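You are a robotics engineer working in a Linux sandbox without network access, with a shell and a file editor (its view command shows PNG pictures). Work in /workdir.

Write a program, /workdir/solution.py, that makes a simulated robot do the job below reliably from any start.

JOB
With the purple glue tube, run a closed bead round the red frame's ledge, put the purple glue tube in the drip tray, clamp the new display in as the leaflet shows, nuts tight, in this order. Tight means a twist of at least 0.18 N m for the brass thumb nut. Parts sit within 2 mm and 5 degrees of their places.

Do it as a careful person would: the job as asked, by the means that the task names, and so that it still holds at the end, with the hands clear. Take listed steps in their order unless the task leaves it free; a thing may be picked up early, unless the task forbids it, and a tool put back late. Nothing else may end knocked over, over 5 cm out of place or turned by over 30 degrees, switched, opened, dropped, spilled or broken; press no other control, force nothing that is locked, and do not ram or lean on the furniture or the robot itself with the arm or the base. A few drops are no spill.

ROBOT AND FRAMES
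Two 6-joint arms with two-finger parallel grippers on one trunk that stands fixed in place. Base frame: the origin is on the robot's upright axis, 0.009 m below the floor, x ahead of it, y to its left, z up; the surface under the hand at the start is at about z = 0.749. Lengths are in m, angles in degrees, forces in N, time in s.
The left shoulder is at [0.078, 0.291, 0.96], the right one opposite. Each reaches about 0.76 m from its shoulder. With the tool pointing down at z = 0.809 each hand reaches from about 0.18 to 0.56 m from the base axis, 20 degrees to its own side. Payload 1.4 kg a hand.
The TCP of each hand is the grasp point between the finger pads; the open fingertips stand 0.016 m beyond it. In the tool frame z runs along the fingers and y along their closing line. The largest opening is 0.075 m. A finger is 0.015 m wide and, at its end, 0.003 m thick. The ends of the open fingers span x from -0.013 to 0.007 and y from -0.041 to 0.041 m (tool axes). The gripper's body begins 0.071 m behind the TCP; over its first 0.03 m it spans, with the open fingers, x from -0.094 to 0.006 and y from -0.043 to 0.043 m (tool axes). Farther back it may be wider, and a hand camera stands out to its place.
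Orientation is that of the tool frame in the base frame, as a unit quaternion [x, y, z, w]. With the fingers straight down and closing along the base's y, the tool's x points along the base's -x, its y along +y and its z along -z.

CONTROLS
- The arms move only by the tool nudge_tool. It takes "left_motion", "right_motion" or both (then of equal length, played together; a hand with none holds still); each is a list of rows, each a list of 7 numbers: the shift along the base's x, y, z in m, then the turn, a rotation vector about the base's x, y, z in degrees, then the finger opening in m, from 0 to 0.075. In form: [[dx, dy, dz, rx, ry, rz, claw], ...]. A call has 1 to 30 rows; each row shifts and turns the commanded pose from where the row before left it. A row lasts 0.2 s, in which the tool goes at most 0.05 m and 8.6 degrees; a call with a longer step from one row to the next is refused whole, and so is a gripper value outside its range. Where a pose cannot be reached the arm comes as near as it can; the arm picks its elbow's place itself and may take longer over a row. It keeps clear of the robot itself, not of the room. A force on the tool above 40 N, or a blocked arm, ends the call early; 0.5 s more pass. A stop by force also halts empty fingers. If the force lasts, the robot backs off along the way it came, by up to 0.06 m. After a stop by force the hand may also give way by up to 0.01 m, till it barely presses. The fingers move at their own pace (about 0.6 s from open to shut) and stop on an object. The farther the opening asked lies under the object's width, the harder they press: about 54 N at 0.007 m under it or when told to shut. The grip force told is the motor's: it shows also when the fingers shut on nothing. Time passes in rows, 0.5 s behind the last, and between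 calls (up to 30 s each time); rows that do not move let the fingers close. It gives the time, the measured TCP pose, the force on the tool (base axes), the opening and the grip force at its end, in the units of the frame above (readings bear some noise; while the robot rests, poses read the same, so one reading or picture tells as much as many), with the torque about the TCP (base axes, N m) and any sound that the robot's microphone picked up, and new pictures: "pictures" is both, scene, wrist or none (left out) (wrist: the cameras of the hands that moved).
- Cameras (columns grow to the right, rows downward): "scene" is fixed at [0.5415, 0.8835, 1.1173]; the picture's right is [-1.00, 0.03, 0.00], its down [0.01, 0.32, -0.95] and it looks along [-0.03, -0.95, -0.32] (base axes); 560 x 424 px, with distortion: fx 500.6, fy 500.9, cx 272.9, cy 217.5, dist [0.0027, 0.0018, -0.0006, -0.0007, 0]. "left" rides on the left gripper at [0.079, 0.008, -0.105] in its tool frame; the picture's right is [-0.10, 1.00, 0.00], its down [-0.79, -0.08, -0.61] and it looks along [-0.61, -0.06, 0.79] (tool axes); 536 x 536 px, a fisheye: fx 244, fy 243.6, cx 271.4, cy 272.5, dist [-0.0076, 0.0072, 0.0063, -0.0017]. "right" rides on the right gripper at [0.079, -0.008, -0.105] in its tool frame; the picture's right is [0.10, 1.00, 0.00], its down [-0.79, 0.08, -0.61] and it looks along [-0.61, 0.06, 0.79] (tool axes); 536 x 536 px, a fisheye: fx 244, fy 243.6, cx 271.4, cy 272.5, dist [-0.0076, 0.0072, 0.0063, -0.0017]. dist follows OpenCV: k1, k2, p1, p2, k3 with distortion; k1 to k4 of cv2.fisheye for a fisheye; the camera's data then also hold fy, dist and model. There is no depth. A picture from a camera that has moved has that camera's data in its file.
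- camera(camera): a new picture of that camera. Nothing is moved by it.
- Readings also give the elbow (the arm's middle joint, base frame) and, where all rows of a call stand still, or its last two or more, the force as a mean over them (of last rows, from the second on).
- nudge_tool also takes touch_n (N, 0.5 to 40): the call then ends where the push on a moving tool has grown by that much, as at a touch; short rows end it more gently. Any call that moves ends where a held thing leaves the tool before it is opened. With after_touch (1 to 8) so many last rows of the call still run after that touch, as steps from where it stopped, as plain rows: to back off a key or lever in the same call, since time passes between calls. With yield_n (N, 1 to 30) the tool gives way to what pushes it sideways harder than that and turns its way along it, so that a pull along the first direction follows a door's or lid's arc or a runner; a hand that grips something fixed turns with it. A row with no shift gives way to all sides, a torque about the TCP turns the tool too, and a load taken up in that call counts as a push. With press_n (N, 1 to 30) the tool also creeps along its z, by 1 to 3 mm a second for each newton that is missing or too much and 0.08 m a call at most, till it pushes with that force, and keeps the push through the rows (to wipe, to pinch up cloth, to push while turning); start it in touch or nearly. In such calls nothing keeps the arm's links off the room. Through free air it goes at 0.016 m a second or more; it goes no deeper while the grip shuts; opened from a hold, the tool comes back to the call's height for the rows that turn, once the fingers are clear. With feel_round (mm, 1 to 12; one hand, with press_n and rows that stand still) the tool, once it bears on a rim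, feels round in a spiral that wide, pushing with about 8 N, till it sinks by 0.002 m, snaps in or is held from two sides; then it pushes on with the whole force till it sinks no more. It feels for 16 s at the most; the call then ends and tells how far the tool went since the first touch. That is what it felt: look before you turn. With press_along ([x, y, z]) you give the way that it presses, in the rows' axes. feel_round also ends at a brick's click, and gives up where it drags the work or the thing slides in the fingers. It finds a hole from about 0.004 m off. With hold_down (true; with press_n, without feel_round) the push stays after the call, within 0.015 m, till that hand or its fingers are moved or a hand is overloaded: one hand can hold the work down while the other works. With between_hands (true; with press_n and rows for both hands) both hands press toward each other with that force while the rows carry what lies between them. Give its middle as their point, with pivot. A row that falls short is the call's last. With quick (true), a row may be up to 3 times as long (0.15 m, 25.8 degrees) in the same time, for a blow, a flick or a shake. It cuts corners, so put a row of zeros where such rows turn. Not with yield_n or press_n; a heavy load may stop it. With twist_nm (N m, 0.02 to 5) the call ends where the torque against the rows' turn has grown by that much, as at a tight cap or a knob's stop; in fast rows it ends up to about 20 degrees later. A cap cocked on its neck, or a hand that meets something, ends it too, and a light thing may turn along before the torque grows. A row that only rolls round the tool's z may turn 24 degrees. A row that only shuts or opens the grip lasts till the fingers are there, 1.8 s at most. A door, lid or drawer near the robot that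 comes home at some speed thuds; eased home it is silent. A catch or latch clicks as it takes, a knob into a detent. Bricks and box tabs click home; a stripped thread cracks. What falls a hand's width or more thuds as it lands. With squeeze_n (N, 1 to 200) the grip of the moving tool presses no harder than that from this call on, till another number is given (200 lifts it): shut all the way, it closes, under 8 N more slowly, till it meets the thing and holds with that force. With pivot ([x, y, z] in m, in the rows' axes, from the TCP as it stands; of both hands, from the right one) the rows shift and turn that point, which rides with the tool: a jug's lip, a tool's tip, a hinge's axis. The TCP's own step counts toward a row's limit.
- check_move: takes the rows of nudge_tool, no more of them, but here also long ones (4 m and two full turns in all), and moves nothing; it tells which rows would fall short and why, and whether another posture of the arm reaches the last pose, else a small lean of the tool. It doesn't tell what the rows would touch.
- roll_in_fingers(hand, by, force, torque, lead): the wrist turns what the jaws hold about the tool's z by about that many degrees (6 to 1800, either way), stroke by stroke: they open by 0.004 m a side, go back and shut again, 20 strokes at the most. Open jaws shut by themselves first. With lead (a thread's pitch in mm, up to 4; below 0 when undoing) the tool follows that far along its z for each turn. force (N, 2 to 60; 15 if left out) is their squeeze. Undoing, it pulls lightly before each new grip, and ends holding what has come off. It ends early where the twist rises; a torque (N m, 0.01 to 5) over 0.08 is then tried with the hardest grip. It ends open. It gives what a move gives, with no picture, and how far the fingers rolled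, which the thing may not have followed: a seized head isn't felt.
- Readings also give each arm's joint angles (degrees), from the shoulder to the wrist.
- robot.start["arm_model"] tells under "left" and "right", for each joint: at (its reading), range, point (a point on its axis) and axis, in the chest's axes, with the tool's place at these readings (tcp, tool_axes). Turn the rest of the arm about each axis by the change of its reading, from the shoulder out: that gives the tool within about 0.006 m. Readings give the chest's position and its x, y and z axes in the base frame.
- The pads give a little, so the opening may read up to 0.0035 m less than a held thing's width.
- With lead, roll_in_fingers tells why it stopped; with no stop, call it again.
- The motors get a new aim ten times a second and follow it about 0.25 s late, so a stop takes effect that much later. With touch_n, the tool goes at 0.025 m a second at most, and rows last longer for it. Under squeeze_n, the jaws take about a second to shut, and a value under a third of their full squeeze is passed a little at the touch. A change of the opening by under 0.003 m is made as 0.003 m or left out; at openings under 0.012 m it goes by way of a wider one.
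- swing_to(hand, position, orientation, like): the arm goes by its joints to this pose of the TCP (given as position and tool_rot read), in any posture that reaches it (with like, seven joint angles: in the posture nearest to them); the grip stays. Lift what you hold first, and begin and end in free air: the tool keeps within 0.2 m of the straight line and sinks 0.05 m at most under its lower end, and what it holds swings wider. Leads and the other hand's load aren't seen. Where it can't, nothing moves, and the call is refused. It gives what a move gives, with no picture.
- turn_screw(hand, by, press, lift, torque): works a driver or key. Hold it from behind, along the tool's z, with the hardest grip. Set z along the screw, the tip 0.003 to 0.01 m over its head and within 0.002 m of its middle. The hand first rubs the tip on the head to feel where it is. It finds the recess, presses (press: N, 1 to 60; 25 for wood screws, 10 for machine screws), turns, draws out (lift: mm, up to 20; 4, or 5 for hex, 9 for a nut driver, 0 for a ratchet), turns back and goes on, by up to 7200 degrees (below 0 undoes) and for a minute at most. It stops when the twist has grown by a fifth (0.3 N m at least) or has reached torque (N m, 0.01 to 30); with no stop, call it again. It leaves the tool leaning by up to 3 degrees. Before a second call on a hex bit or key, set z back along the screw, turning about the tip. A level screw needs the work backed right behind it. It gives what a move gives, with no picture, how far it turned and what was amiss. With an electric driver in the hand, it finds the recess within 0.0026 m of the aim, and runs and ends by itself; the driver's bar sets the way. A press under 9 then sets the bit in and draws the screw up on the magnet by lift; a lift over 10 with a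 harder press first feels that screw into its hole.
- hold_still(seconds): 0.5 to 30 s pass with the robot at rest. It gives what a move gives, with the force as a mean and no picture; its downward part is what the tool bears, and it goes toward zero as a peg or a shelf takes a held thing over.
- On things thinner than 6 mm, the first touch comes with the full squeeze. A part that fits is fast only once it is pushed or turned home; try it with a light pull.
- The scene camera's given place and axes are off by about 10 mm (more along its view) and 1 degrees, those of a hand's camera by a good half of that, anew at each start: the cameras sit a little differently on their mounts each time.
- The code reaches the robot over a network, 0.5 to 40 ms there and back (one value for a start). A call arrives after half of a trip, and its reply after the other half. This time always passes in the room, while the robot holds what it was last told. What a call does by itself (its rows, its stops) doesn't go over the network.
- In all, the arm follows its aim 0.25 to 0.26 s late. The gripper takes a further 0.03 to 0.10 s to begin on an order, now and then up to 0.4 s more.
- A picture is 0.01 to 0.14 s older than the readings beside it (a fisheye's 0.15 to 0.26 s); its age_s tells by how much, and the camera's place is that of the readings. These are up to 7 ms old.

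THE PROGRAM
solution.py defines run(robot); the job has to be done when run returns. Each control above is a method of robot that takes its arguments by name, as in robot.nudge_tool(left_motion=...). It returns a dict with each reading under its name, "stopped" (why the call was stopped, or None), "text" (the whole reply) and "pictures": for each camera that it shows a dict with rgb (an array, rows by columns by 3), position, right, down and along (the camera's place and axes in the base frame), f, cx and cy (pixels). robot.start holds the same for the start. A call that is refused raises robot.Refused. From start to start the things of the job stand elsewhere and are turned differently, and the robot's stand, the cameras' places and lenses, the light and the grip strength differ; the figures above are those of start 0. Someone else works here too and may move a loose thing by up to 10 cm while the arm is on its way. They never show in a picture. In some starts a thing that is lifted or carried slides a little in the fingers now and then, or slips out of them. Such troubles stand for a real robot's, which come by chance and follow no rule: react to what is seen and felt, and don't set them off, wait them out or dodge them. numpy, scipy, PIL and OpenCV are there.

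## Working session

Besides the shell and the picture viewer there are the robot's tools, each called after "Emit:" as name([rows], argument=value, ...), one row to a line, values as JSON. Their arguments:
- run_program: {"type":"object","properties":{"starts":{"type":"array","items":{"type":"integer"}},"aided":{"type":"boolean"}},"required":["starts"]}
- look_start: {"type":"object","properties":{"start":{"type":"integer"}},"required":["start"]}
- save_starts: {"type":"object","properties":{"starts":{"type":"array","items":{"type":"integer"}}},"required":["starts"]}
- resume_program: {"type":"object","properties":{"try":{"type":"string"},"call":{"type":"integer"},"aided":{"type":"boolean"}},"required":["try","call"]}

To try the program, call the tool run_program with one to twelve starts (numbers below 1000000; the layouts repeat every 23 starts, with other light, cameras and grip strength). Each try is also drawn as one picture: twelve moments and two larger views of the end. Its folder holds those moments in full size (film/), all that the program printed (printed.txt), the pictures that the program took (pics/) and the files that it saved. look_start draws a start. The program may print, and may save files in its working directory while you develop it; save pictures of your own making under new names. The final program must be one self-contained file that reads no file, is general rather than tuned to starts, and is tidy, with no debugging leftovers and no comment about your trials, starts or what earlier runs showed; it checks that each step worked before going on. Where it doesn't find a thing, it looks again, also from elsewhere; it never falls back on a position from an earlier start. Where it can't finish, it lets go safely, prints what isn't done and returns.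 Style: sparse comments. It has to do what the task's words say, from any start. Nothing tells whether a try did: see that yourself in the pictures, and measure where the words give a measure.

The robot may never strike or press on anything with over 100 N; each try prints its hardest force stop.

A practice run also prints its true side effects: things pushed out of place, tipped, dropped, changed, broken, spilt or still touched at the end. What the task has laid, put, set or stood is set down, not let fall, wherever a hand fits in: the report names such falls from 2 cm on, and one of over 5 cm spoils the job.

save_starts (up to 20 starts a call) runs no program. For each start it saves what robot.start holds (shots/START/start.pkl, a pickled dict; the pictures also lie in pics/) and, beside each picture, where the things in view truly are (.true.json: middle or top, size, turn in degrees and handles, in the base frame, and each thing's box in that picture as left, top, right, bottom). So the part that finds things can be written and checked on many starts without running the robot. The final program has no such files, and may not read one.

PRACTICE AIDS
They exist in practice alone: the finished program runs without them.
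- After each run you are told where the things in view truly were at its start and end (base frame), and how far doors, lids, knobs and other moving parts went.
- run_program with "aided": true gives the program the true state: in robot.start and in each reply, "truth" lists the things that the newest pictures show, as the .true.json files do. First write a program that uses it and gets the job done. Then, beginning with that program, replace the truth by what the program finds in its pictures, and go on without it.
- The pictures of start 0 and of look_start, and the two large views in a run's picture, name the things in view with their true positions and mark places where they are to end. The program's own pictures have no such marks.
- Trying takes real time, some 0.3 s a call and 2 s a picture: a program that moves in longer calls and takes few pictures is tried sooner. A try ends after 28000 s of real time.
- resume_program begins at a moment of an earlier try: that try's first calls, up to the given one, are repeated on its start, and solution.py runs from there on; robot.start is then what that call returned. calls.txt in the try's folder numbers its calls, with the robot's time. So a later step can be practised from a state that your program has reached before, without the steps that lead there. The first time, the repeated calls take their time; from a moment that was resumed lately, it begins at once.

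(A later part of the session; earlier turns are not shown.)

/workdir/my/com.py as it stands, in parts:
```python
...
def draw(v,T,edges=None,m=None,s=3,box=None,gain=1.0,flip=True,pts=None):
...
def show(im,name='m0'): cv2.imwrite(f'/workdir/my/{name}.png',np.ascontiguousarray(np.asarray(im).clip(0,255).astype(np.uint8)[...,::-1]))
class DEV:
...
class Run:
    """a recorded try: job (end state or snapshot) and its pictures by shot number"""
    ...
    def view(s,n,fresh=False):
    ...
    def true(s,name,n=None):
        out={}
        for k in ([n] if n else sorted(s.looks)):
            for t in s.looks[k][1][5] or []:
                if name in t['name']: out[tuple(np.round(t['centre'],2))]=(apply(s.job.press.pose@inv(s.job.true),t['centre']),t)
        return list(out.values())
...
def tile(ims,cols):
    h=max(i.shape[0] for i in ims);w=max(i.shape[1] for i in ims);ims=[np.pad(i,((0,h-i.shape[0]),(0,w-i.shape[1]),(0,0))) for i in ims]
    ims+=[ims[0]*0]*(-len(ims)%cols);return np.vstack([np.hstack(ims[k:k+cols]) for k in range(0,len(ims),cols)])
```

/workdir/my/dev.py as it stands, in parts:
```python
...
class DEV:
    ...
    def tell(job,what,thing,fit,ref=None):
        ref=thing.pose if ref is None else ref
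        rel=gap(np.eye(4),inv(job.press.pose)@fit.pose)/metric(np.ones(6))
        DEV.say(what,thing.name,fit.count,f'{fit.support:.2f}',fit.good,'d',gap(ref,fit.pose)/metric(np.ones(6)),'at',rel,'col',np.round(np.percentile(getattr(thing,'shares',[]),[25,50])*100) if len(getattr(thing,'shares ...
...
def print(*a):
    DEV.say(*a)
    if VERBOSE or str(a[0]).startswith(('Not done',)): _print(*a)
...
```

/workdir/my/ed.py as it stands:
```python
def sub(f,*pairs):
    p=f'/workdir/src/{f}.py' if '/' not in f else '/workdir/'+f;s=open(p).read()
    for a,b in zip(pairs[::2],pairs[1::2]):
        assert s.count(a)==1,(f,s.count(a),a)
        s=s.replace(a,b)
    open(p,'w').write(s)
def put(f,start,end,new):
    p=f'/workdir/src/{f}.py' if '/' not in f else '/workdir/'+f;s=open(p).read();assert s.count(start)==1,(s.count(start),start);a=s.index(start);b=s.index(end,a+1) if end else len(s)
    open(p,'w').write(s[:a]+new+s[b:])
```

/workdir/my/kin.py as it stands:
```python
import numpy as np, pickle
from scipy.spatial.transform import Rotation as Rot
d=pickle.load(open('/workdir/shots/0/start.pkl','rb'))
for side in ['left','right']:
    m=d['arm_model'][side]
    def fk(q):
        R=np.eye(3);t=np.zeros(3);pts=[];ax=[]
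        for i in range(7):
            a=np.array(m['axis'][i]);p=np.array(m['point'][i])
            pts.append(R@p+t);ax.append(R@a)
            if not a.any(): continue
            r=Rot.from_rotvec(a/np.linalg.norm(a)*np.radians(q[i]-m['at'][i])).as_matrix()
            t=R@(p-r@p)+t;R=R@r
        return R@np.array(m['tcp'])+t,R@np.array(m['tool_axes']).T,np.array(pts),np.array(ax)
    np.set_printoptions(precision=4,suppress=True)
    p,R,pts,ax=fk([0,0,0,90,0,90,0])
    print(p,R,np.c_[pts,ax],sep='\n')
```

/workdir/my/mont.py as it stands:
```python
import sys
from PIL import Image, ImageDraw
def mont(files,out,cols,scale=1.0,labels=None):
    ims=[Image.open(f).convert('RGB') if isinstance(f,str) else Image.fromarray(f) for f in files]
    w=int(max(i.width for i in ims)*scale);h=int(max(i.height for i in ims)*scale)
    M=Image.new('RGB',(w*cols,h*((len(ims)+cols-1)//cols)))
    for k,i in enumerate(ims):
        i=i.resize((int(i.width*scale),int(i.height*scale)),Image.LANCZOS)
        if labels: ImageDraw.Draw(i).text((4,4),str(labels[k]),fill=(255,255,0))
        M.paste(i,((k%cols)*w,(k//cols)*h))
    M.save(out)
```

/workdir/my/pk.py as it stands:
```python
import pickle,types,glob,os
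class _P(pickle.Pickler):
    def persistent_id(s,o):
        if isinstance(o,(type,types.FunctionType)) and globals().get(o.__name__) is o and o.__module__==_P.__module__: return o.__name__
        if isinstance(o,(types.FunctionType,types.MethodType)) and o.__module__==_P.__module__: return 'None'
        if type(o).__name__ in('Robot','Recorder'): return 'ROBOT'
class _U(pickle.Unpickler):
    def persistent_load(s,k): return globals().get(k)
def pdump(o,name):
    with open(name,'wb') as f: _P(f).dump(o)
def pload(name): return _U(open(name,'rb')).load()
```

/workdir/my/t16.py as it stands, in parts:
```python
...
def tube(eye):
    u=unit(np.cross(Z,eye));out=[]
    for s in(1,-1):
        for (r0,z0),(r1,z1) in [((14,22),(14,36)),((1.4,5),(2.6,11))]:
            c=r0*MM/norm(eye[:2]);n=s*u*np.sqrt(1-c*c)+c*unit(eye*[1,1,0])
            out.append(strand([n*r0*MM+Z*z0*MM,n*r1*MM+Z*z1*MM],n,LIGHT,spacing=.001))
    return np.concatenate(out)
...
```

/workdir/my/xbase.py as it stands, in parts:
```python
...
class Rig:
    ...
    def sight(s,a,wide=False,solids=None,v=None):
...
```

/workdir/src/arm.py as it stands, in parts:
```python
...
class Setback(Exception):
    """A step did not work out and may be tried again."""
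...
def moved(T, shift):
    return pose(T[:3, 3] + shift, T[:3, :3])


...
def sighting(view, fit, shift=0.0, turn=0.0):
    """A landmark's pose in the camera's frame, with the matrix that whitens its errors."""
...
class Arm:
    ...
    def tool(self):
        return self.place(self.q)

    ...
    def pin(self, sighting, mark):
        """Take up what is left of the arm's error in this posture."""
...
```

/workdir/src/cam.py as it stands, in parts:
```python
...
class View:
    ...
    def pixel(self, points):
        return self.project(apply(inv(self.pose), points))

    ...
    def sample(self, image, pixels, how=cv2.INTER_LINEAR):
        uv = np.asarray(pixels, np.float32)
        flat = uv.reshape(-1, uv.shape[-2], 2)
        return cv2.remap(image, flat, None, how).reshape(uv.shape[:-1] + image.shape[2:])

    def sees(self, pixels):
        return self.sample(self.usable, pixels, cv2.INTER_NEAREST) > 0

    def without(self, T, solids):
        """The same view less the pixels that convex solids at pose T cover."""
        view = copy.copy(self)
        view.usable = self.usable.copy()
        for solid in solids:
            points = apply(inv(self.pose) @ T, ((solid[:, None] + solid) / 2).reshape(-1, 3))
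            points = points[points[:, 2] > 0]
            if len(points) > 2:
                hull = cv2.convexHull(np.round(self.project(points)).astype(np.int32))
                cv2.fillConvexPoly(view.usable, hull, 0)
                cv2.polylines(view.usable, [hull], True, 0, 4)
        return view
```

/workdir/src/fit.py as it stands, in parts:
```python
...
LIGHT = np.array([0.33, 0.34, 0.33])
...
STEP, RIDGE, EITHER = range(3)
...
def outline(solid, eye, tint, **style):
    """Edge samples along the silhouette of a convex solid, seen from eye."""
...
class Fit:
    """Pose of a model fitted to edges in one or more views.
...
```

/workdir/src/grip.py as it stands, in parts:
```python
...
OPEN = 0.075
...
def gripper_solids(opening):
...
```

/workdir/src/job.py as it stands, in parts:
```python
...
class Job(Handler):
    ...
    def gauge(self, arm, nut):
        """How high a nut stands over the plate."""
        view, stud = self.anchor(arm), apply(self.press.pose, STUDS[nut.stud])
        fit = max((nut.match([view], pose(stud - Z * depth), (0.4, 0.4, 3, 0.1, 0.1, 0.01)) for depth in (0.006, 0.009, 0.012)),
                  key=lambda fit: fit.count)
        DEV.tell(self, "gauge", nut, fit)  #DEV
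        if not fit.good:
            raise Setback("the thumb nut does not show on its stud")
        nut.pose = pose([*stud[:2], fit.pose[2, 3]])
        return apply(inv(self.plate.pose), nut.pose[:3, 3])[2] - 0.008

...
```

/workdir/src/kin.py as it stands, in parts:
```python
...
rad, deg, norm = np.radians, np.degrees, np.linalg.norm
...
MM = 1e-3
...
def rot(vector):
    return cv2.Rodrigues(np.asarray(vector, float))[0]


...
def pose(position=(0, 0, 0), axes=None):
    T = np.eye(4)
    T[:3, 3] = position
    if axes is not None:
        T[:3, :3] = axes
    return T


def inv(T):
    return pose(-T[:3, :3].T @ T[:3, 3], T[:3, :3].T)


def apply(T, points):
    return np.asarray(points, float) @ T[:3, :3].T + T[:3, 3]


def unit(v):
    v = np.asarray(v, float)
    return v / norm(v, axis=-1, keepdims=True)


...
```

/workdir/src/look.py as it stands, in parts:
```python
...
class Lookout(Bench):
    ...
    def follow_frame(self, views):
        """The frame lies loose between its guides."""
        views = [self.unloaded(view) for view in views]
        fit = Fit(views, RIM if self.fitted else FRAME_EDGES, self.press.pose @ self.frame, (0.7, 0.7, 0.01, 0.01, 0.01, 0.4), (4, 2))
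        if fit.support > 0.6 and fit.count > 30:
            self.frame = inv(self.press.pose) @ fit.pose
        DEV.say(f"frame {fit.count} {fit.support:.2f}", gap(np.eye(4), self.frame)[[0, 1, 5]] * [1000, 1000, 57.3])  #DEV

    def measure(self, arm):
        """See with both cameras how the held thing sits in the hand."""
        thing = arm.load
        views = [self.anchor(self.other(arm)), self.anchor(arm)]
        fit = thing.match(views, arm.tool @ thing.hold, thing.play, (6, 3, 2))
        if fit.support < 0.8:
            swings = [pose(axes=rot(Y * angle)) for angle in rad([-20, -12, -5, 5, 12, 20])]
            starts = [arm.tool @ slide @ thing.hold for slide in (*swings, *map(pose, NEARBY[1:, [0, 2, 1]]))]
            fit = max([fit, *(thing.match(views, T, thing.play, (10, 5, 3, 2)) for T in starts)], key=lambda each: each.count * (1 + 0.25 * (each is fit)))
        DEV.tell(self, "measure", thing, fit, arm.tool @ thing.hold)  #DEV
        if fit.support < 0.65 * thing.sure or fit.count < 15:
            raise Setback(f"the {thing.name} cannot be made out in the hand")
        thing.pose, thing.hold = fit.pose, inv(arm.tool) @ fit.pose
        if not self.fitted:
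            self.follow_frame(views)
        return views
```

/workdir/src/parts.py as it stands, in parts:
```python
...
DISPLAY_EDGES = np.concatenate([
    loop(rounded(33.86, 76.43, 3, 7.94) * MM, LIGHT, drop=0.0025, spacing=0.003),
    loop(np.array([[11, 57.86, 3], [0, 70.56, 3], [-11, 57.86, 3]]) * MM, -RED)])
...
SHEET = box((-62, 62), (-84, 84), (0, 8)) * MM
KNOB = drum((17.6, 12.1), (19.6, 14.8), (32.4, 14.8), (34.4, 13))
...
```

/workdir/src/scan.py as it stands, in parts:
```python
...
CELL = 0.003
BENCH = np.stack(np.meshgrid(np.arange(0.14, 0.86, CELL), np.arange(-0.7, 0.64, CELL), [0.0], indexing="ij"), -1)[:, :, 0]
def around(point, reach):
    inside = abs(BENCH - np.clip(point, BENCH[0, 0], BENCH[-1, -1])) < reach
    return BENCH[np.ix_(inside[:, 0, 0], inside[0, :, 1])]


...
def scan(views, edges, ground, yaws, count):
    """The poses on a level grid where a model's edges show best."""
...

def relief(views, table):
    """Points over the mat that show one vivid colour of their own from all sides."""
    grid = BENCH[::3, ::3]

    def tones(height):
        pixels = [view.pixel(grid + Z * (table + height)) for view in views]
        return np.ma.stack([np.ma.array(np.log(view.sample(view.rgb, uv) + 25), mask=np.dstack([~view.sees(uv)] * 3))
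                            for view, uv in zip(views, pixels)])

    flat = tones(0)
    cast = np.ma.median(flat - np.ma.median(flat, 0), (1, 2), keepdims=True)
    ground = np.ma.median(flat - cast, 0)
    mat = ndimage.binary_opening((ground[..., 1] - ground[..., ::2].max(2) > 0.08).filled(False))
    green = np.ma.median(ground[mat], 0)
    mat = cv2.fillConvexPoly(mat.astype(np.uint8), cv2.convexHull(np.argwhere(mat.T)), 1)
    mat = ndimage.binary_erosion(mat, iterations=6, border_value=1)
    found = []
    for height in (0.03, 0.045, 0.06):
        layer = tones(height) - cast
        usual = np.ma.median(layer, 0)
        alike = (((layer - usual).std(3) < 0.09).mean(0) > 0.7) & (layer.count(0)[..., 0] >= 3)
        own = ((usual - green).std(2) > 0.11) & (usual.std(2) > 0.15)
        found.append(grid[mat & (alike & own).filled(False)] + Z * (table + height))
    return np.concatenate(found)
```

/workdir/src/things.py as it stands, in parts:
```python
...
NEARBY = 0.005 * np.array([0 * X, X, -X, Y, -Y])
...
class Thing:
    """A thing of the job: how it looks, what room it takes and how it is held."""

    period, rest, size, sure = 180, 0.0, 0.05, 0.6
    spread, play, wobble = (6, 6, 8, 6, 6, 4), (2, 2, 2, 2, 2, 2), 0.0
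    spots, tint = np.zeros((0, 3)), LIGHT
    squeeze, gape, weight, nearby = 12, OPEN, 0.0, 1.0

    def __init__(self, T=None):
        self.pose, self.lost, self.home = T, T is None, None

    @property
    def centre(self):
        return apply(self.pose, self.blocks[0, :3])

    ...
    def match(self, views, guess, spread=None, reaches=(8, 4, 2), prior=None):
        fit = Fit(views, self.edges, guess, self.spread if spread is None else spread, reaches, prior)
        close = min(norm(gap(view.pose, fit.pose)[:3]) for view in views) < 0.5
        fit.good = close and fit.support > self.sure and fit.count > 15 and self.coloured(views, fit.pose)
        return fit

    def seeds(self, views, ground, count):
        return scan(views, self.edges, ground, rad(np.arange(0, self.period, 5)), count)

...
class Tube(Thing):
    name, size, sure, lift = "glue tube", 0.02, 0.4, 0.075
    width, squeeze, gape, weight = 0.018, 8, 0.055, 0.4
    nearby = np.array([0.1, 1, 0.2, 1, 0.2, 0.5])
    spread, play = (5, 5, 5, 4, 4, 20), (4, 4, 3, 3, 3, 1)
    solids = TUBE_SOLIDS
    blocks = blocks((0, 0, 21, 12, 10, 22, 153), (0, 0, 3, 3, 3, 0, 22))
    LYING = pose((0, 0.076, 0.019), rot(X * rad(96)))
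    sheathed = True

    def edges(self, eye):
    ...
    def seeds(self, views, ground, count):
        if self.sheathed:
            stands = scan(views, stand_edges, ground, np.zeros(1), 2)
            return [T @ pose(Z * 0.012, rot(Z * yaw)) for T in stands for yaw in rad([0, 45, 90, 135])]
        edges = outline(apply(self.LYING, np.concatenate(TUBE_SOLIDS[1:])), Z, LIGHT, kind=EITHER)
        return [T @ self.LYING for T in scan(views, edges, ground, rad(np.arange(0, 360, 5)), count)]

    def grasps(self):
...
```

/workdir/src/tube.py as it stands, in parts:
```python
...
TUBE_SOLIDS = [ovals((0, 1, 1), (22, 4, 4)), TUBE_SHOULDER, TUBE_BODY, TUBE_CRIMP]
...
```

```bash
cd /workdir/my && cat > t7.py <<'E'
from com import *
np.set_printoptions(precision=2,suppress=True,linewidth=200)
rows=[]
for k in (0,5,8,11,16,17,18,21):
    j=Run(f'040_start{k}').job
    for i,a in enumerate(j.arms):
        L=[l for l in a.log if not isinstance(l[0],str)]
        for p,l in zip(L,L[1:]):
            if len(l)>4 or len(l[0])<5: continue
            path=l[0];d=np.diff(path,axis=0);d=d[abs(d).max(1)>1e-6]
            if len(d)<2: continue
            went=l[3]-p[3];way=np.sign(d[-1])*(np.sign(d[-1])==np.sign(went))*(abs(went)>rad(1.5))*(np.sign(d[-2])==np.sign(d[-1]))
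            q=l[3];lift,fore,hand=np.cumsum(q[1:4])
            rows.append([k,i,l[1]==0,*way,*deg(path[-1]-q),math.sin(lift),math.cos(fore-.24),math.cos(hand)])
A=np.array(rows)
for jn in range(6):
    m=(A[:,3+jn]!=0)&(A[:,2]==0);w=A[m,3+jn];y=A[m,9+jn];G=np.c_[np.ones(m.sum()),A[m,15:18]]
    Xm=np.c_[G,G*w[:,None]];W=np.ones(len(y))
    for _ in range(5):
        c=np.linalg.lstsq(Xm*W[:,None],y*W,rcond=None)[0];r=y-Xm@c;W=1/np.sqrt(1+(r/.4)**2)
    c0=np.linalg.lstsq(Xm[:,[0,4]],y,rcond=None)[0]
    print(jn,m.sum(),'mid',c[:4],'half',c[4:],'sd %.2f'%r.std(),'plain',c0,'%.2f'%(y-Xm[:,[0,4]]@c0).std())
    if jn in(1,2):
        print('  per arm half ratio',np.array([np.median(((y-G@c[:4])*w/(G@c[4:]))[(A[m,0]==k)&(A[m,1]==i)]) for k in (0,5,8,11,16,17,18,21) for i in (0,1)]))
        print('  per arm mid',np.array([np.mean(r[(A[m,0]==k)&(A[m,1]==i)]) for k in (0,5,8,11,16,17,18,21) for i in (0,1)]))
E
python t7.py
```

```text
0 434 mid [ 0.16  0.   -0.07 -0.16] half [ 1.4  -0.28 -0.85 -0.2 ] sd 0.27 plain [0.06 0.42] 0.29
1 580 mid [-0.27 -0.14  0.12  0.13] half [0.41 0.79 0.38 0.23] sd 0.52 plain [-0.21  1.17] 0.60
  per arm half ratio [1.04 0.95 0.94 0.92 0.88 1.04 1.08 1.02 1.06 0.85 1.04 0.91 0.95 1.09 1.07 0.93]
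  per arm mid [ 0.07 -0.01 -0.23 -0.05  0.23  0.11 -0.61  0.19 -0.24 -0.24 -0.07 -0.08  0.16  0.11 -0.05 -0.02]
2 614 mid [ 1.28  0.01 -1.16 -0.64] half [-0.52 -0.1   1.33  0.43] sd 1.06 plain [0.32 0.8 ] 1.11
  per arm half ratio [1.14 0.92 0.96 0.65 1.09 0.75 0.87 1.15 1.05 0.6  0.76 1.05 0.98 0.99 1.24 0.98]
  per arm mid [-0.14  0.01  0.4   0.19 -0.56 -0.13  0.99 -0.21 -0.04  0.4   0.12  0.08 -0.37  0.04  0.2   0.3 ]
3 627 mid [-0.91 -0.01  0.72  0.35] half [ 0.76  0.09 -0.18  0.58] sd 0.73 plain [-0.36  0.76] 0.76
4 268 mid [-0.18 -0.09  0.12  0.1 ] half [ 0.73  0.08 -0.05  0.15] sd 0.25 plain [-0.07  0.76] 0.27
5 409 mid [-1.07 -0.13  1.16  0.03] half [ 1.95  0.13 -1.38 -0.14] sd 0.79 plain [-0.2   0.86] 0.83
```

```bash
cd /workdir/my && cat > t4.py <<'E'
from com import *
import re,glob,time
np.set_printoptions(precision=1,suppress=True,linewidth=200)
RE=DISPLAY_EDGES.copy();RE['tint'][(RE['tint']==LIGHT).all(1)]=[1,0,0]
EI=DISPLAY_EDGES.copy();EI['kind'][(EI['tint']==LIGHT).all(1)]=EITHER
out={}
for name in ['040_start0','040_start8','040_start21','040_start11','039_start3','038_start17','038_start16']:
    R=Run(name);j=R.job;txt=open(R.dir+'/detail.txt').read()
    th,key,h=j.display,'new display',.0015
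    ns=[int(m) for m in re.findall(r'\[(\d+)\] measure '+th.name,txt)][:14]
    for n in ns:
        v=R.view(n);t=R.true(key,n)
        err=lambda T:(apply(T,Z*h)-t[0][0])@j.press.pose[:3,:3]*1000
        G=v.load
        for en,E in (('L',DISPLAY_EDGES),('R',RE),('E',EI)):
            f=Fit([v],E,G,th.play,(6,3,2));out.setdefault((name,en),[]).append(norm(err(f.pose)))
            ray=unit(f.pose[:3,3]-v.pose[:3,3])
            for _ in range(2):
                f=max([f,*(Fit([v],E,moved(f.pose,ray*d*MM)@pose(s*MM),th.play,(2.5,2,2)) for d in (-3,0,3) for s in (0*X,X,-X,Y*1.5,-Y*1.5))],key=lambda f:f.count)
            out.setdefault((name,en+'m'),[]).append(norm(err(f.pose)))
    print(name,{k[1]:'%.1f/%.1f'%(np.mean(x),np.max(x)) for k,x in out.items() if k[0]==name})
E
time python t4.py
```

```text
040_start0 {'L': '2.8/6.2', 'Lm': '1.6/3.3', 'R': '2.1/4.5', 'Rm': '1.5/4.3', 'E': '2.4/4.8', 'Em': '1.4/3.3'}
040_start8 {'L': '5.2/8.7', 'Lm': '3.5/9.1', 'R': '3.0/6.3', 'Rm': '0.8/1.4', 'E': '4.7/7.8', 'Em': '2.5/6.7'}
040_start21 {'L': '1.0/1.5', 'Lm': '1.0/1.3', 'R': '0.8/0.9', 'Rm': '0.8/1.0', 'E': '1.0/1.5', 'Em': '1.1/1.8'}
040_start11 {'L': '0.4/0.5', 'Lm': '0.4/0.5', 'R': '0.4/0.5', 'Rm': '0.4/0.5', 'E': '0.4/0.5', 'Em': '0.4/0.5'}
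039_start3 {'L': '1.2/2.1', 'Lm': '1.4/2.5', 'R': '1.3/2.0', 'Rm': '1.5/2.5', 'E': '0.9/1.1', 'Em': '0.9/1.1'}
038_start17 {'L': '0.9/1.1', 'Lm': '1.0/1.2', 'R': '1.0/1.3', 'Rm': '1.0/1.3', 'E': '1.0/1.1', 'Em': '0.9/1.1'}
038_start16 {'L': '0.7/1.0', 'Lm': '0.7/1.0', 'R': '0.6/1.1', 'Rm': '0.6/1.1', 'E': '0.6/0.8', 'Em': '0.7/0.8'}
real	0m24.511s
user	0m24.528s
sys	0m0.172s
```

```bash
cd /workdir/my && cat ed.py && cat > p1.py <<'E'
from ed import *
sub('cam','''    def without(self, T, solids):''','''    def within(self, T):
        """The same view, placed in the frame T."""
        view = copy.copy(self)
        view.pose = inv(T) @ self.pose
        return view

    def without(self, T, solids):''')
sub('parts','''* MM, LIGHT, drop=0.0025, spacing=0.003),''','''* MM, (1, 0, 0), drop=0.0025, spacing=0.003),''')
sub('things','''    def seeds(self, views, ground, count):
        return scan(views, self.edges''','''    def polish(self, views, fit):
        """Hop out of a fit that has caught on other edges near by."""
        for _ in range(3):
            ray = unit(fit.pose[:3, 3] - views[-1].pose[:3, 3])
            hops = [0.003 * depth * ray + 0.25 * fit.pose[:3, :3] @ shift for depth in (0, 1, -1) for shift in NEARBY]
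            best = max((self.match(views, moved(fit.pose, hop), self.play, (2.5, 2, 2), fit.pose) for hop in hops), key=count)
            if best.count < 1.03 * fit.count + 2:
                break
            fit = best
        return fit

    def track(self, views):
        """The thing's pose in the hand, from views placed in the tool's frame."""
        fit = self.match(views, self.hold, self.play, (6, 3, 2))
        if fit.support < 0.8:
            swings = [pose(axes=rot(Y * angle)) for angle in rad([-30, -20, -12, -5, 5, 12, 20, 30])]
            slides = [pose(shift * far) for shift in NEARBY[1:, [0, 2, 1]] for far in (1, 2.5)]
            other = max((self.match(views, T @ self.hold, self.play, (10, 5, 3, 2)) for T in swings + slides), key=count)
            fit = other if other.count > 1.25 * fit.count else fit
        if not self.rigid:
            return fit
        fit, earlier, self.seen = self.polish(views, fit), self.seen[-6:], views
        if earlier:
            joint = self.polish(earlier + views, self.match(earlier + views, self.hold, self.play, (3, 2)))
            steady = self.match(views, joint.pose, np.full(6, 0.001), (2,))
            if steady.count > 0.87 * fit.count:
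                fit, self.seen = steady, earlier + views
        return fit

    def seeds(self, views, ground, count):
        return scan(views, self.edges''',
'''squeeze, gape, weight, nearby = 12, OPEN, 0.0, 1.0''','''squeeze, gape, weight, nearby, rigid = 12, OPEN, 0.0, 1.0, True''',
'''width, squeeze, gape, weight = 0.018, 8, 0.055, 0.4''','''width, squeeze, gape, weight, rigid = 0.018, 8, 0.055, 0.4, False''',
'''        self.pose, self.lost, self.home = T, T is None, None
''','''        self.pose, self.lost = T, T is None
        self.home = self.hold = self.hand = None
        self.seen = []
''')
E
grep -n "first" ../src/kin.py; sed -n 1,30p ../src/kin.py
```

```text
def sub(f,*pairs):
    p=f'/workdir/src/{f}.py' if '/' not in f else '/workdir/'+f;s=open(p).read()
    for a,b in zip(pairs[::2],pairs[1::2]):
        assert s.count(a)==1,(f,s.count(a),a)
        s=s.replace(a,b)
    open(p,'w').write(s)
def put(f,start,end,new):
    p=f'/workdir/src/{f}.py' if '/' not in f else '/workdir/'+f;s=open(p).read();assert s.count(start)==1,(s.count(start),start);a=s.index(start);b=s.index(end,a+1) if end else len(s)
    open(p,'w').write(s[:a]+new+s[b:])
17:first = operator.itemgetter(0)
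import contextlib
import copy
import functools
import itertools
import math
import operator

import cv2
import numpy as np
from scipy import ndimage
from scipy.optimize import least_squares
from scipy.spatial import ConvexHull
from scipy.spatial.distance import cdist
from scipy.spatial.transform import Rotation

rad, deg, norm = np.radians, np.degrees, np.linalg.norm
first = operator.itemgetter(0)
X, Y, Z = np.eye(3)
MM = 1e-3


# ---------------------------------------------------------------- geometry

def rot(vector):
    return cv2.Rodrigues(np.asarray(vector, float))[0]


def rotvec(matrix):
    return Rotation.from_matrix(matrix[:3, :3]).as_rotvec()
```

```bash
cd /workdir/my && sed -i 's/key=count)/key=counted)/' p1.py && cat >> p1.py <<'E'
sub('kin','first = operator.itemgetter(0)\n','first, counted = operator.itemgetter(0), operator.attrgetter("count")\n')
put('look','        fit = thing.match(views, arm.tool @ thing.hold','        if not self.fitted:\n            self.follow_frame(views)\n        return views','''        fit = thing.track([view.within(arm.tool) for view in views])
        told = copy.copy(fit); told.pose = arm.tool @ fit.pose; DEV.tell(self, f"measure{len(thing.seen)}", thing, told, arm.tool @ thing.hold)  #DEV
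        if fit.support < 0.65 * thing.sure or fit.count < 15:
            raise Setback(f"the {thing.name} cannot be made out in the hand")
        thing.pose, thing.hold = arm.tool @ fit.pose, fit.pose
''')
import re
for f in ('look','job'):
    p=f'/workdir/src/{f}.py';s=open(p).read();open(p,'w').write(s.replace('key=lambda fit: fit.count','key=counted'))
E
python p1.py; head -7 com.py; cat > t4.py <<'E'
from com import *
import re,glob,time
np.set_printoptions(precision=1,suppress=True,linewidth=200)
for name in ['040_start0','040_start8','040_start21','040_start11','039_start3','039_start16']:
    R=Run(name);j=R.job;txt=open(R.dir+'/detail.txt').read()
    for th,key,h in ((j.display,'new display',.0015),(j.pad,'rubber',.004),(j.plate,'clear',.0172),(j.nuts[0],'nut',.007)):
        ns=[int(m) for m in re.findall(r'\[(\d+)\] measure '+th.name,txt)][:18];last=0;E=[];t0=time.time()
        for n in ns:
            v,w=R.view(n),R.view(n-1);w=w.without(v.tool,gripper_solids(v.opening));t=R.true(key,n)
            if n-last>3: th.hold=inv(v.tool)@v.load;th.seen=[]
            last=n
            f=th.track([w.within(v.tool),v.within(v.tool)]);th.hold=f.pose
            if t: E.append('%.1f/%d'%(min(norm(apply(v.tool@f.pose,Z*h)-x[0]) for x in t)*1000,len(th.seen)))
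        if E: print(name[4:],th.name[-5:],*E,'t%.1f'%((time.time()-t0)/len(E)))
E
time python t4.py
```

```text
import pickle,sys
sys.path.insert(0,'/workdir/my')
from plot import *
from mont import mont
for f in ['kin','cam','fit','grip','arm','press','tube','parts','scan','things','plan','look','hands','job']: exec(open(f'/workdir/src/{f}.py').read())
exec(open('/workdir/my/pk.py').read())
np.set_printoptions(precision=2,suppress=True,linewidth=170)
start0 splay 0.6/2 0.5/4 0.2/6 0.9/8 0.4/8 1.0/8 0.3/8 0.5/8 0.8/8 0.7/8 0.6/2 0.6/4 0.5/6 0.4/8 0.6/8 0.9/8 0.4/8 0.5/8 t1.0
start8 splay 1.1/2 1.4/4 1.8/6 0.5/8 0.5/8 0.9/8 0.8/8 0.8/8 t1.1
start8 r pad 0.8/2 0.8/4 0.2/6 t0.5
start21 splay 0.4/2 0.9/4 0.8/6 0.8/8 t0.8
start21 r pad 1.2/2 1.0/4 1.9/6 2.1/8 1.6/8 t0.8
start21 plate 0.8/2 0.8/4 0.8/6 0.5/8 0.5/8 0.3/8 0.6/8 0.5/8 t1.0
start21 b nut 1.3/2 1.3/4 0.9/6 1.0/8 0.6/2 1.1/4 0.9/6 0.5/8 0.2/8 3.0/2 2.7/4 2.8/6 3.0/8 1.0/2 2.4/4 1.7/6 2.7/8 t0.9
start11 splay 0.6/2 0.5/4 0.3/6 0.2/8 t0.8
start11 r pad 1.7/2 2.2/4 2.5/6 2.4/8 t0.6
start11 plate 0.8/2 0.9/4 0.5/6 0.6/8 1.1/8 1.7/2 0.7/2 0.7/4 0.9/6 1.8/2 4.6/4 0.4/2 0.5/4 0.6/6 1.7/2 0.7/2 t1.1
start11 b nut 1.4/2 1.1/4 1.1/6 1.9/8 0.4/2 1.0/4 1.0/6 0.6/8 1.2/2 1.4/4 1.1/6 1.3/8 1.2/8 1.4/8 1.0/2 1.0/4 0.5/6 0.8/8 t0.9
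start3 splay 0.8/2 0.8/4 0.6/6 t0.7
start3 r pad 0.4/2 0.8/4 0.9/6 0.3/8 t0.7
start3 plate 1.0/2 1.5/4 0.9/6 1.2/8 1.2/8 0.9/8 1.8/8 t1.3
start3 b nut 0.4/2 0.5/4 0.5/6 0.7/8 0.5/8 0.4/8 0.5/8 0.4/8 0.8/8 0.8/8 0.5/8 0.5/8 0.6/8 2.3/2 2.4/4 2.4/6 2.2/8 2.4/8 t1.0
start16 splay 1.1/2 1.0/4 1.3/6 0.7/8 t0.8
start16 r pad 1.4/2 1.8/4 1.7/6 t0.4
start16 plate 0.9/2 0.7/4 1.0/6 1.0/8 0.3/8 0.9/8 0.7/8 t1.0
start16 b nut 1.5/2 1.1/4 1.4/6 1.0/8 0.9/2 1.1/4 1.7/6 1.5/8 1.6/8 2.7/2 2.0/4 2.0/6 2.0/8 t0.8
real	2m31.567s
user	2m30.412s
sys	0m0.722s
```

```bash
cd /workdir/my && cat > t8.py <<'E'
from com import *
import re,glob,time
np.set_printoptions(precision=1,suppress=True,linewidth=220)
def reanchor(j,v,P,mode):
    a=v.arm;a.q=v.q.copy();a.local=np.zeros(6);a.play=(a.q[0]-.002,a.q[0]+.002);v=copy.copy(v);v.pose=a.tool@a.mount
    u=v.without(P,[KNOB]+[SHEET]*(mode=='mask'))
    marks=j.marks
    if mode=='bend':
        def marks(eye):
            E=j.marks(eye);T=inv(j.press.pose)@P;sight=unit(eye-E['at'])
            hit=apply(inv(T),E['at']+sight*((T[2,3]+.004-E['at'][:,2])/sight[:,2])[:,None])
            inside=(np.array([.062,.084])-abs(hit[:,:2])).min(1)
            under=(E['at'][:,2]<T[2,3]+.008)
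            c=sight[:,2];E['at'][:,2]+=(inside>0)*under*.008*(1-c/np.sqrt(1.49**2-1+c*c))
            return E[~under|(abs(inside)>.003+.004*np.sqrt(1-c*c)/c)]
    f=Fit([u],marks,j.press.pose,(5,5,5,1,1,1),(6,3,2))
    if mode!='none':a.pin(sighting(v,f),j.press.pose)
    v.pose=a.tool@a.mount;v.tool=a.tool;return v,f
for name in ['040_start21','040_start11','039_start3']:
    R=Run(name);j=R.job;txt=open(R.dir+'/detail.txt').read();th=j.plate;j.fitted=[j.display,j.pad]
    for n_ in j.nuts:n_.stud=None
    for n in [int(m) for m in re.findall(r'\[(\d+)\] measure '+th.name,txt)][1:11]:
        v0,w0=R.view(n),R.view(n-1);w0=w0.without(v0.tool,gripper_solids(v0.opening));t=R.true('clear',n);o=[]
        for mode in ('old','mask','bend'):
            (v,f),(w,g)=reanchor(j,v0,v0.load,mode),reanchor(j,w0,v0.load,mode)
            h=th.match([w,v],v.tool@inv(v0.tool)@v0.load,th.play,(6,3,2))
            o+=[mode,'%d/%.2f %d/%.2f'%(f.count,f.support,g.count,g.support),(apply(h.pose,Z*.0172)-t[0][0])*1000]
        print(name[9:],n,*o)
E
time python t8.py
```

```text
21 76 old 322/0.66 295/0.65 [-0.7 -0.5  0.3] mask 74/0.99 143/0.84 [-0.6 -0.5  0.1] bend 273/0.62 191/0.67 [-1.2 -0.3  3.5]
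21 78 old 315/0.66 234/0.55 [-0.5  0.1  0.7] mask 57/0.92 92/0.86 [-0.7  0.3  0.5] bend 283/0.63 154/0.58 [-1.1  0.4  4. ]
21 80 old 317/0.66 230/0.54 [-0.3  0.3  0.1] mask 57/0.92 93/0.83 [-0.6  0.4 -0. ] bend 267/0.59 153/0.54 [-1.   0.5  3.6]
21 82 old 307/0.64 307/0.71 [-0.5 -0.2  0.1] mask 62/0.97 92/0.84 [-0.7 -0.1 -0. ] bend 278/0.62 174/0.64 [-1.2 -0.1  3.6]
21 84 old 318/0.66 294/0.67 [-0.1  0.4  0.1] mask 59/0.92 88/0.85 [-0.3  0.5  0. ] bend 278/0.62 166/0.60 [-0.8  0.5  3.5]
21 86 old 297/0.63 241/0.61 [0.1 0.4 0.4] mask 56/1.00 74/0.91 [-0.1  0.1  0.4] bend 266/0.61 137/0.51 [-1.1  0.5  3.8]
21 88 old 272/0.58 182/0.49 [-0.4 -0.5  0.5] mask 55/1.00 58/1.00 [-0.6 -0.8  0.4] bend 187/0.50 137/0.42 [-1.3  0.1  3.1]
11 73 old 337/0.57 381/0.63 [ 0.1 -0.3 -0.9] mask 140/0.89 232/0.89 [ 0.2 -0.2 -1.2] bend 187/0.48 257/0.55 [-0.4  0.7  2. ]
11 75 old 292/0.50 343/0.59 [-0.4 -0.2  0. ] mask 131/0.95 206/0.91 [-0.2 -0.2 -0.3] bend 177/0.40 207/0.51 [-0.8  0.2  3.8]
11 77 old 310/0.53 338/0.58 [-0.1  0.4 -0.4] mask 131/0.92 206/0.92 [ 0.1  0.4 -0.8] bend 181/0.41 219/0.52 [-0.4  0.9  3.3]
11 79 old 270/0.48 318/0.58 [-0.5  0.3 -0.9] mask 120/0.98 179/0.97 [-0.3  0.4 -1.1] bend 172/0.41 184/0.49 [-0.8  0.8  2. ]
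11 81 old 221/0.42 275/0.51 [-0.1  0.2 -0.3] mask 118/0.95 129/0.89 [-0.1  0.2 -0.4] bend 159/0.35 156/0.39 [-0.3  0.9  1.1]
11 88 old 325/0.64 319/0.65 [0.3 0.6 0.4] mask 54/1.00 174/0.86 [0.1 0.8 0.5] bend 272/0.63 200/0.58 [0.3 0.5 2.3]
11 90 old 288/0.55 290/0.61 [ 0.5 -0.1 -0.4] mask 57/1.00 130/0.90 [ 0.3  0.2 -0.5] bend 249/0.55 178/0.53 [ 0.3 -0.1  1.8]
11 92 old 308/0.60 260/0.57 [ 0.3  0.8 -0.4] mask 58/1.00 120/0.91 [ 0.2  0.9 -0.4] bend 261/0.59 153/0.49 [0.1 0.6 2. ]
11 94 old 234/0.45 229/0.55 [-0.2  0.8 -1.7] mask 59/1.00 89/0.94 [ 0.6  0.8 -0.6] bend 226/0.50 173/0.58 [0.4 0.5 2.5]
11 96 old 290/0.57 184/0.47 [0.2 0.3 0.1] mask 59/1.00 68/1.00 [0.  0.6 0. ] bend 236/0.56 146/0.44 [0.4 0.4 3.6]
3 49 old 336/0.61 458/0.75 [-1.2 -0.8 -0.2] mask 164/0.77 235/0.81 [-1.1 -0.9 -0.3] bend 153/0.53 330/0.63 [-0.8 -2.7  2.2]
3 51 old 313/0.57 456/0.75 [-0.8 -0.  -0.3] mask 128/0.72 239/0.89 [-0.7 -0.  -0.4] bend 137/0.52 291/0.63 [-0.8 -2.1  2.2]
3 53 old 321/0.58 462/0.76 [-1.1  0.1 -0.4] mask 121/0.70 238/0.88 [-1.  -0.1 -0.5] bend 149/0.57 283/0.63 [-0.6 -1.7  2.3]
3 55 old 331/0.60 467/0.77 [-1.3 -0.1  0.1] mask 134/0.74 241/0.89 [-1.1 -0.1 -0.1] bend 152/0.56 289/0.64 [-0.7 -2.   2.7]
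3 57 old 325/0.59 371/0.63 [-0.8 -0.1 -0.2] mask 89/0.67 172/0.92 [-0.6 -0.3 -0.3] bend 121/0.36 284/0.63 [-0.7 -2.2  2.4]
3 59 old 281/0.49 328/0.61 [-0.1 -0.7 -0.5] mask 82/0.64 146/0.95 [-0.  -0.6 -0.7] bend 85/0.21 226/0.58 [ 0.5 -0.8 -0.6]
real	0m5.226s
user	0m5.274s
sys	0m0.148s
```

```bash
cd /workdir/my && cat > t2.py <<'E'
from com import *
import re
ims=[]
for k in (5,16,0,8,11,21):
    R=Run(f'040_start{k}');j=R.job;n=[int(m) for m in re.findall(r'\[(\d+)\] spot glue tube',open(R.dir+'/detail.txt').read())][1]
    for m in (n-1,n):
        v=R.view(m);c=v.pixel(j.tray.centre).astype(int);x0,y0=np.clip(c-110,0,536-220)
        ims.append(draw(v,inv(v.pose)@j.tube.pose,j.tube.edges,box=(x0,y0,x0+220,y0+220),s=1.8,gain=1.2))
show(tile(ims,4))
E
python t2.py; grep -h "spot glue tube" ../runs/040_start{5,16,0,8,11,21}/detail.txt | grep -v '^\[18' | tr -s ' '
```

```text
[38] spot glue tube 173 0.43 True d [0. 0. 0. 0. 0. 0.] at [121.6 302.5 1. 89.9 21.7 -8.7] col ERR [-23.7 4.1 -6.1]
[44] spot glue tube 374 0.45 True d [0. 0. 0. 0. 0. 0.] at [191. 184.3 6.6 93.5 3.7 -4.9] col ERR [ 1.7 8.2 -2.1]
[42] spot glue tube 166 0.40 True d [0. 0. 0. 0. 0. 0.] at [ 162.1 74.5 20.7 -1.6 -129.5 -115.9] col ERR [-4.7 -6.3 8.5]
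[38] spot glue tube 244 0.59 True d [0. 0. 0. 0. 0. 0.] at [168.9 286.1 18.3 96.8 0.8 0.3] col ERR [-1.6 -1.2 5.2]
[40] spot glue tube 179 0.43 True d [0. 0. 0. 0. 0. 0.] at [ 194.7 64.5 16.6 -15.2 -130. -123.3] col ERR [-6.2 2.1 8. ]
[38] spot glue tube 161 0.42 True d [0. 0. 0. 0. 0. 0.] at [ 94.9 208.6 8.6 91.1 20.5 9. ] col ERR [-24.1 6.6 1.3]
```

View /workdir/my/m0.png

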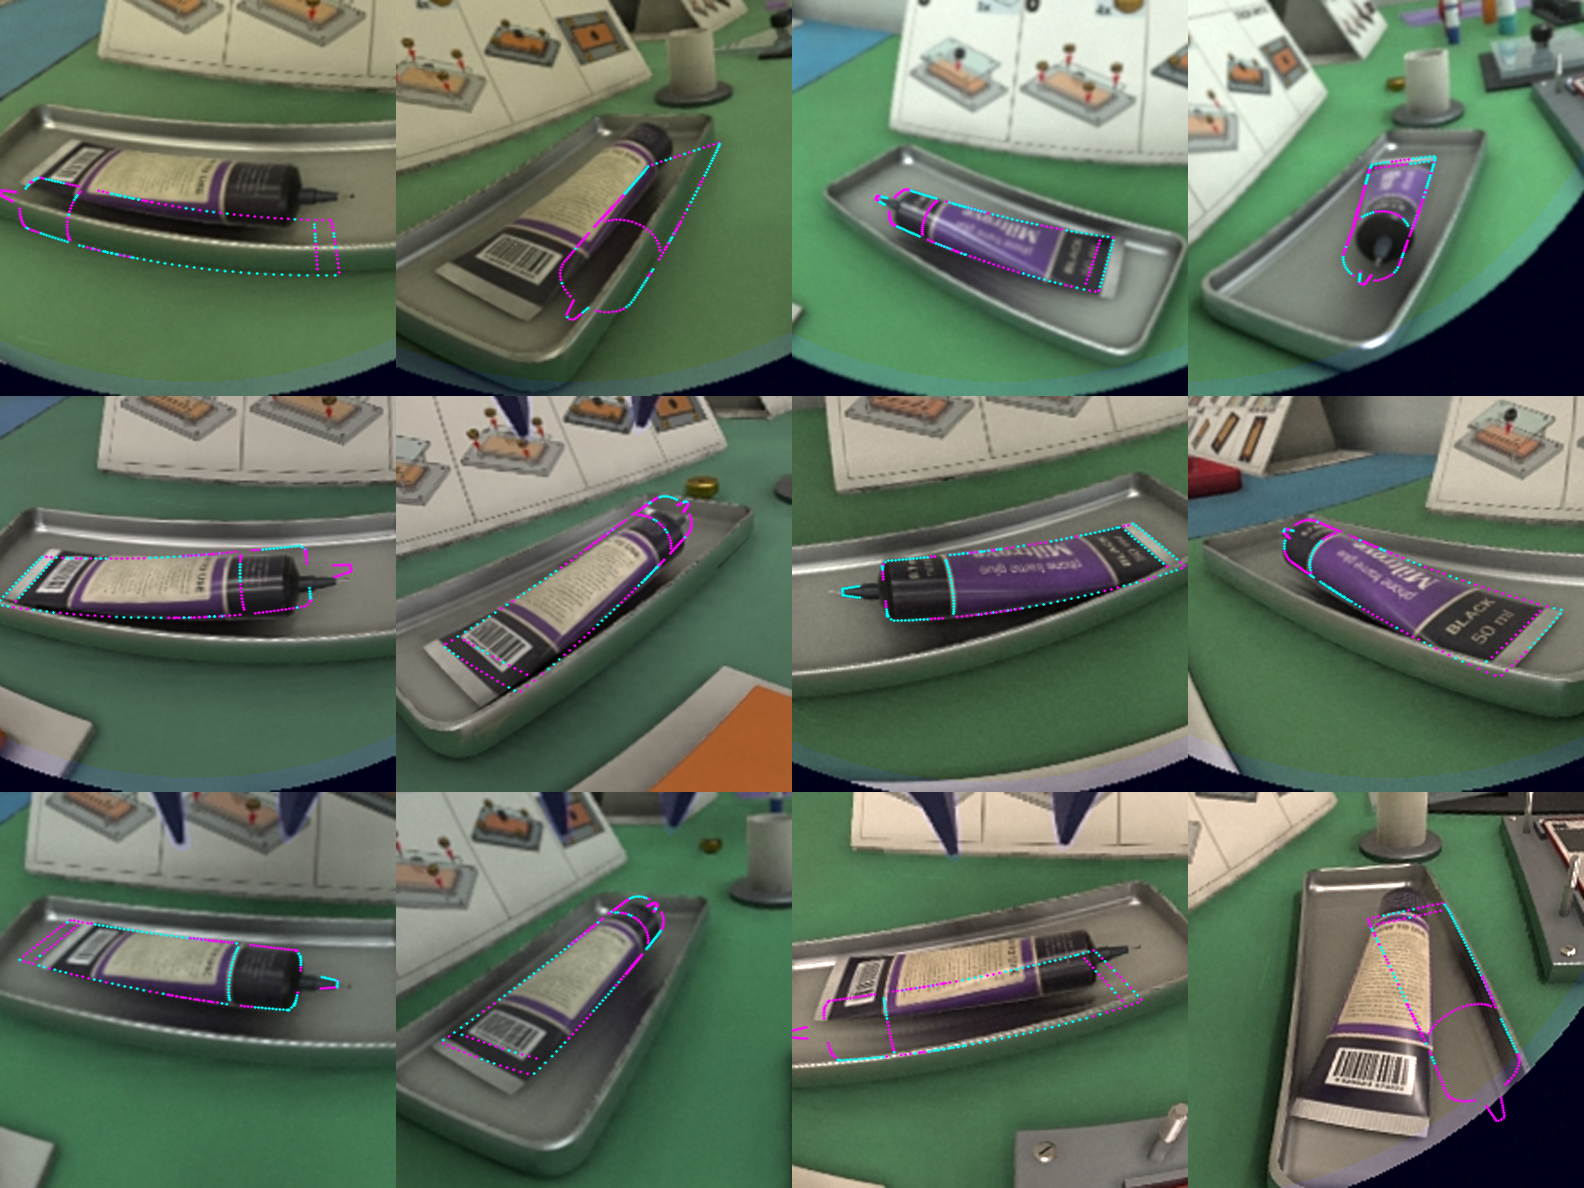

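```bash
cd /workdir/my && cat > p2.py <<'E'
from ed import *
put('scan','def relief(views, table):','', '''def tones(views, points):
    """The logarithm of the points' colour in each view that shows them."""
    pixels = [view.pixel(points) for view in views]
    return np.ma.stack([np.ma.array(np.log(view.sample(view.rgb, uv) + 25), mask=np.dstack([~view.sees(uv)] * 3))
                        for view, uv in zip(views, pixels)])


def purple_patches(views, points):
    """Poses of the purple patches of about the tube's size, with y along them."""
    colour = tones(views, points)
    purple = ((colour[..., ::2].min(3) - colour[..., 1] > 0.11).mean(0) > 0.45).filled(False)
    labels, count = ndimage.label(ndimage.binary_dilation(purple, iterations=4))
    for label in range(count):
        patch = points[purple & (labels == label + 1)]
        middle, size, turn = cv2.minAreaRect(patch[:, :2].astype(np.float32))
        if len(patch) > 15 and 0.045 < max(size) < 0.11:
            yield pose([*middle, patch[0, 2]], rot(Z * rad(turn + 90 * (size[0] > size[1]))))


class Ground:
    """Where the green mat lies bare, and where unknown things stand up from it."""

    GRID = BENCH[::3, ::3]

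    def __init__(self, views, table):
        flat = tones(views, self.GRID + Z * table)
        cast = np.ma.median(flat - np.ma.median(flat, 0), (1, 2), keepdims=True)
        ground = np.ma.median(flat - cast, 0)
        mat = ndimage.binary_opening((ground[..., 1] - ground[..., ::2].max(2) > 0.08).filled(False))
        green = np.ma.median(ground[mat], 0)
        self.bare = ((ground - green).std(2) < 0.05).filled(False)
        self.dull = (ground.std(2) < 0.15).filled(False) & ~self.bare
        mat = cv2.fillConvexPoly(mat.astype(np.uint8), cv2.convexHull(np.argwhere(mat.T)), 1)
        mat = ndimage.binary_erosion(mat, iterations=6, border_value=1)
        posts = []
        for height in (0.03, 0.045, 0.06):
            layer = tones(views, self.GRID + Z * (table + height)) - cast
            usual = np.ma.median(layer, 0)
            alike = (((layer - usual).std(3) < 0.09).mean(0) > 0.7) & (layer.count(0)[..., 0] >= 3)
            vivid = ((usual - green).std(2) > 0.11) & (usual.std(2) > 0.15)
            posts.append(self.GRID[mat & (alike & vivid).filled(False)] + Z * (table + height))
        self.posts = np.concatenate(posts)
        self.dull &= mat

    def cells(self, points):
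        return tuple(np.clip(np.round((points - self.GRID[0, 0])[..., :2] / (3 * CELL)), 0, np.subtract(self.bare.shape, 1)).astype(int).T)

    def free(self, beside=None):
        """How far each cell is from anything but the mat, or the flat sheet under a given point."""
        sheets, _ = ndimage.label(self.dull)
        clear = self.bare if beside is None else self.bare | self.dull & (sheets == sheets[self.cells(beside)])
        return ndimage.distance_transform_edt(ndimage.binary_closing(clear)) * 3 * CELL
''')
sub('things','''        edges = outline(apply(self.LYING, np.concatenate(TUBE_SOLIDS[1:])), Z, LIGHT, kind=EITHER)
        return [T @ self.LYING for T in scan(views, edges, ground, rad(np.arange(0, 360, 5)), count)]
''','''        ways = itertools.product((0, 180), (96, 84), (0, 30, -30), (0, 0.005, -0.005))
        ways = [pose(Z * (rise - 0.004), rot(Z * rad(turn)) @ rot(X * rad(pitch)) @ rot(Z * rad(roll))) @ pose(-Z * 0.083)
                for turn, pitch, roll, rise in ways]
        return [T @ way for T in purple_patches(views, ground + Z * 0.016) for way in ways]
''')
E
python p2.py; cat > t2.py <<'E'
from com import *
import re,time
np.set_printoptions(precision=1)
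for k in (5,16,0,8,11,21,17):
    R=Run(f'040_start{k}');j=R.job;n=[int(m) for m in re.findall(r'\[(\d+)\] spot glue tube',open(R.dir+'/detail.txt').read())][1]
    V=[R.view(m) for m in range(n-(3 if k in(16,17) else 1),n+1)];t=R.true('purple',n)[0][0]
    print(k,'moved',(R.true('purple',n-1)[0][0]-t)*1000,end=' ')
    for h in (0,.012,.024):
        t0=time.time();g=around(t,.15)+Z*(j.table+h);S=j.tube.seeds(V,g,10);F=sorted((j.tube.match(V,T) for T in S),key=lambda f:-f.support*f.count**.25)
        print('|',len(S),F and '%.2f'%F[0].support,F and (apply(F[0].pose,Z*.0765)-t)*1000,end=' ')
    print('%.1f'%(time.time()-t0))
E
python t2.py
```

```text
5 moved [0. 0. 0.] | 36 0.38 [ 3.  -2.9 -3.9] | 36 0.40 [-18.    6.7  12.8] | 36 0.43 [-27.2  13.4  22.9] 0.7
16 moved [0. 0. 0.] | 36 0.75 [-0.7  0.2  0.7] | 36 0.53 [-3.4  0.6 -1.8] | 36 0.35 [-19.    4.2  17.3] 1.3
0 moved [0. 0. 0.] | 36 0.45 [  0.5 -12.3  -7.9] | 36 0.42 [-8.1 15.5  5.3] | 36 0.35 [-22.3  22.9  12.7] 0.7
8 moved [0. 0. 0.] | 0 [] [] | 36 0.48 [ -8.8 -10.8   5.1] | 36 0.44 [-25.7 -24.5  24.7] 0.7
11 moved [0. 0. 0.] | 36 0.40 [  5.  -17.7  -2.3] | 36 0.64 [-0.9  1.6  1.8] | 36 0.38 [-29.   15.5  14.2] 0.7
21 moved [0. 0. 0.] | 36 0.43 [ -0.5 -14.3  -6.1] | 0 [] [] | 36 0.41 [-14.4  -2.9  21.3] 0.7
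17 moved [0. 0. 0.] | 36 0.73 [ 0.1 -1.4 -0.8] | 36 0.40 [-9.   6.3  9.9] | 36 0.40 [-14.6   9.1  15.2] 1.4
```

```bash
cd /workdir/my && cat > t2.py <<'E'
from com import *
import re,time
np.set_printoptions(precision=0)
for k in (5,16,0,8,11,21):
    R=Run(f'040_start{k}');j=R.job;n=[int(m) for m in re.findall(r'\[(\d+)\] spot glue tube',open(R.dir+'/detail.txt').read())][1]
    V=[R.view(m) for m in range(n-1,n+1)];t=R.true('purple',n)[0][0]
    print(k,apply(inv(j.tray.pose),t)*1000,(j.tray.pose[2,3]-j.table)*1000//1,end=' ')
    for VV in (V,V[:1],V[1:]):
        print('|',[(apply(inv(j.tray.pose),T[:3,3])[:2]*1000,round(abs(T[:3,1]@j.tray.pose[:3,1])*57)) for T in purple_patches(VV,around(j.tray.centre,.13)+Z*(j.table+.022))],end=' ')
    print()
E
python t2.py | sed 's/array//g'
```

```text
5 [ 7.  8. 15.] 1.0 | [(([10., 15.]), 4)] | [(([14., 16.]), 4)] | [(([10., 15.]), 0)] 
16 [-4.  3. 15.] 1.0 | [(([-9.,  6.]), 6)] | [(([-10.,  10.]), 12)] | [] 
0 [10. 12. 14.] 1.0 | [(([10., 14.]), 3)] | [(([17., 16.]), 9)] | [(([10., 16.]), 5)] 
8 [-7. 10. 14.] 2.0 | [(([-2., 10.]), 12)] | [(([-15.,  13.]), 13)] | [] 
11 [ 4. -1. 13.] 3.0 | [(([6., 4.]), 1)] | [(([13.,  5.]), 2)] | [(([6., 6.]), 6)] 
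21 [ 6.  1. 13.] 1.0 | [(([8., 7.]), 12)] | [(([12.,  7.]), 3)] | [] 
```

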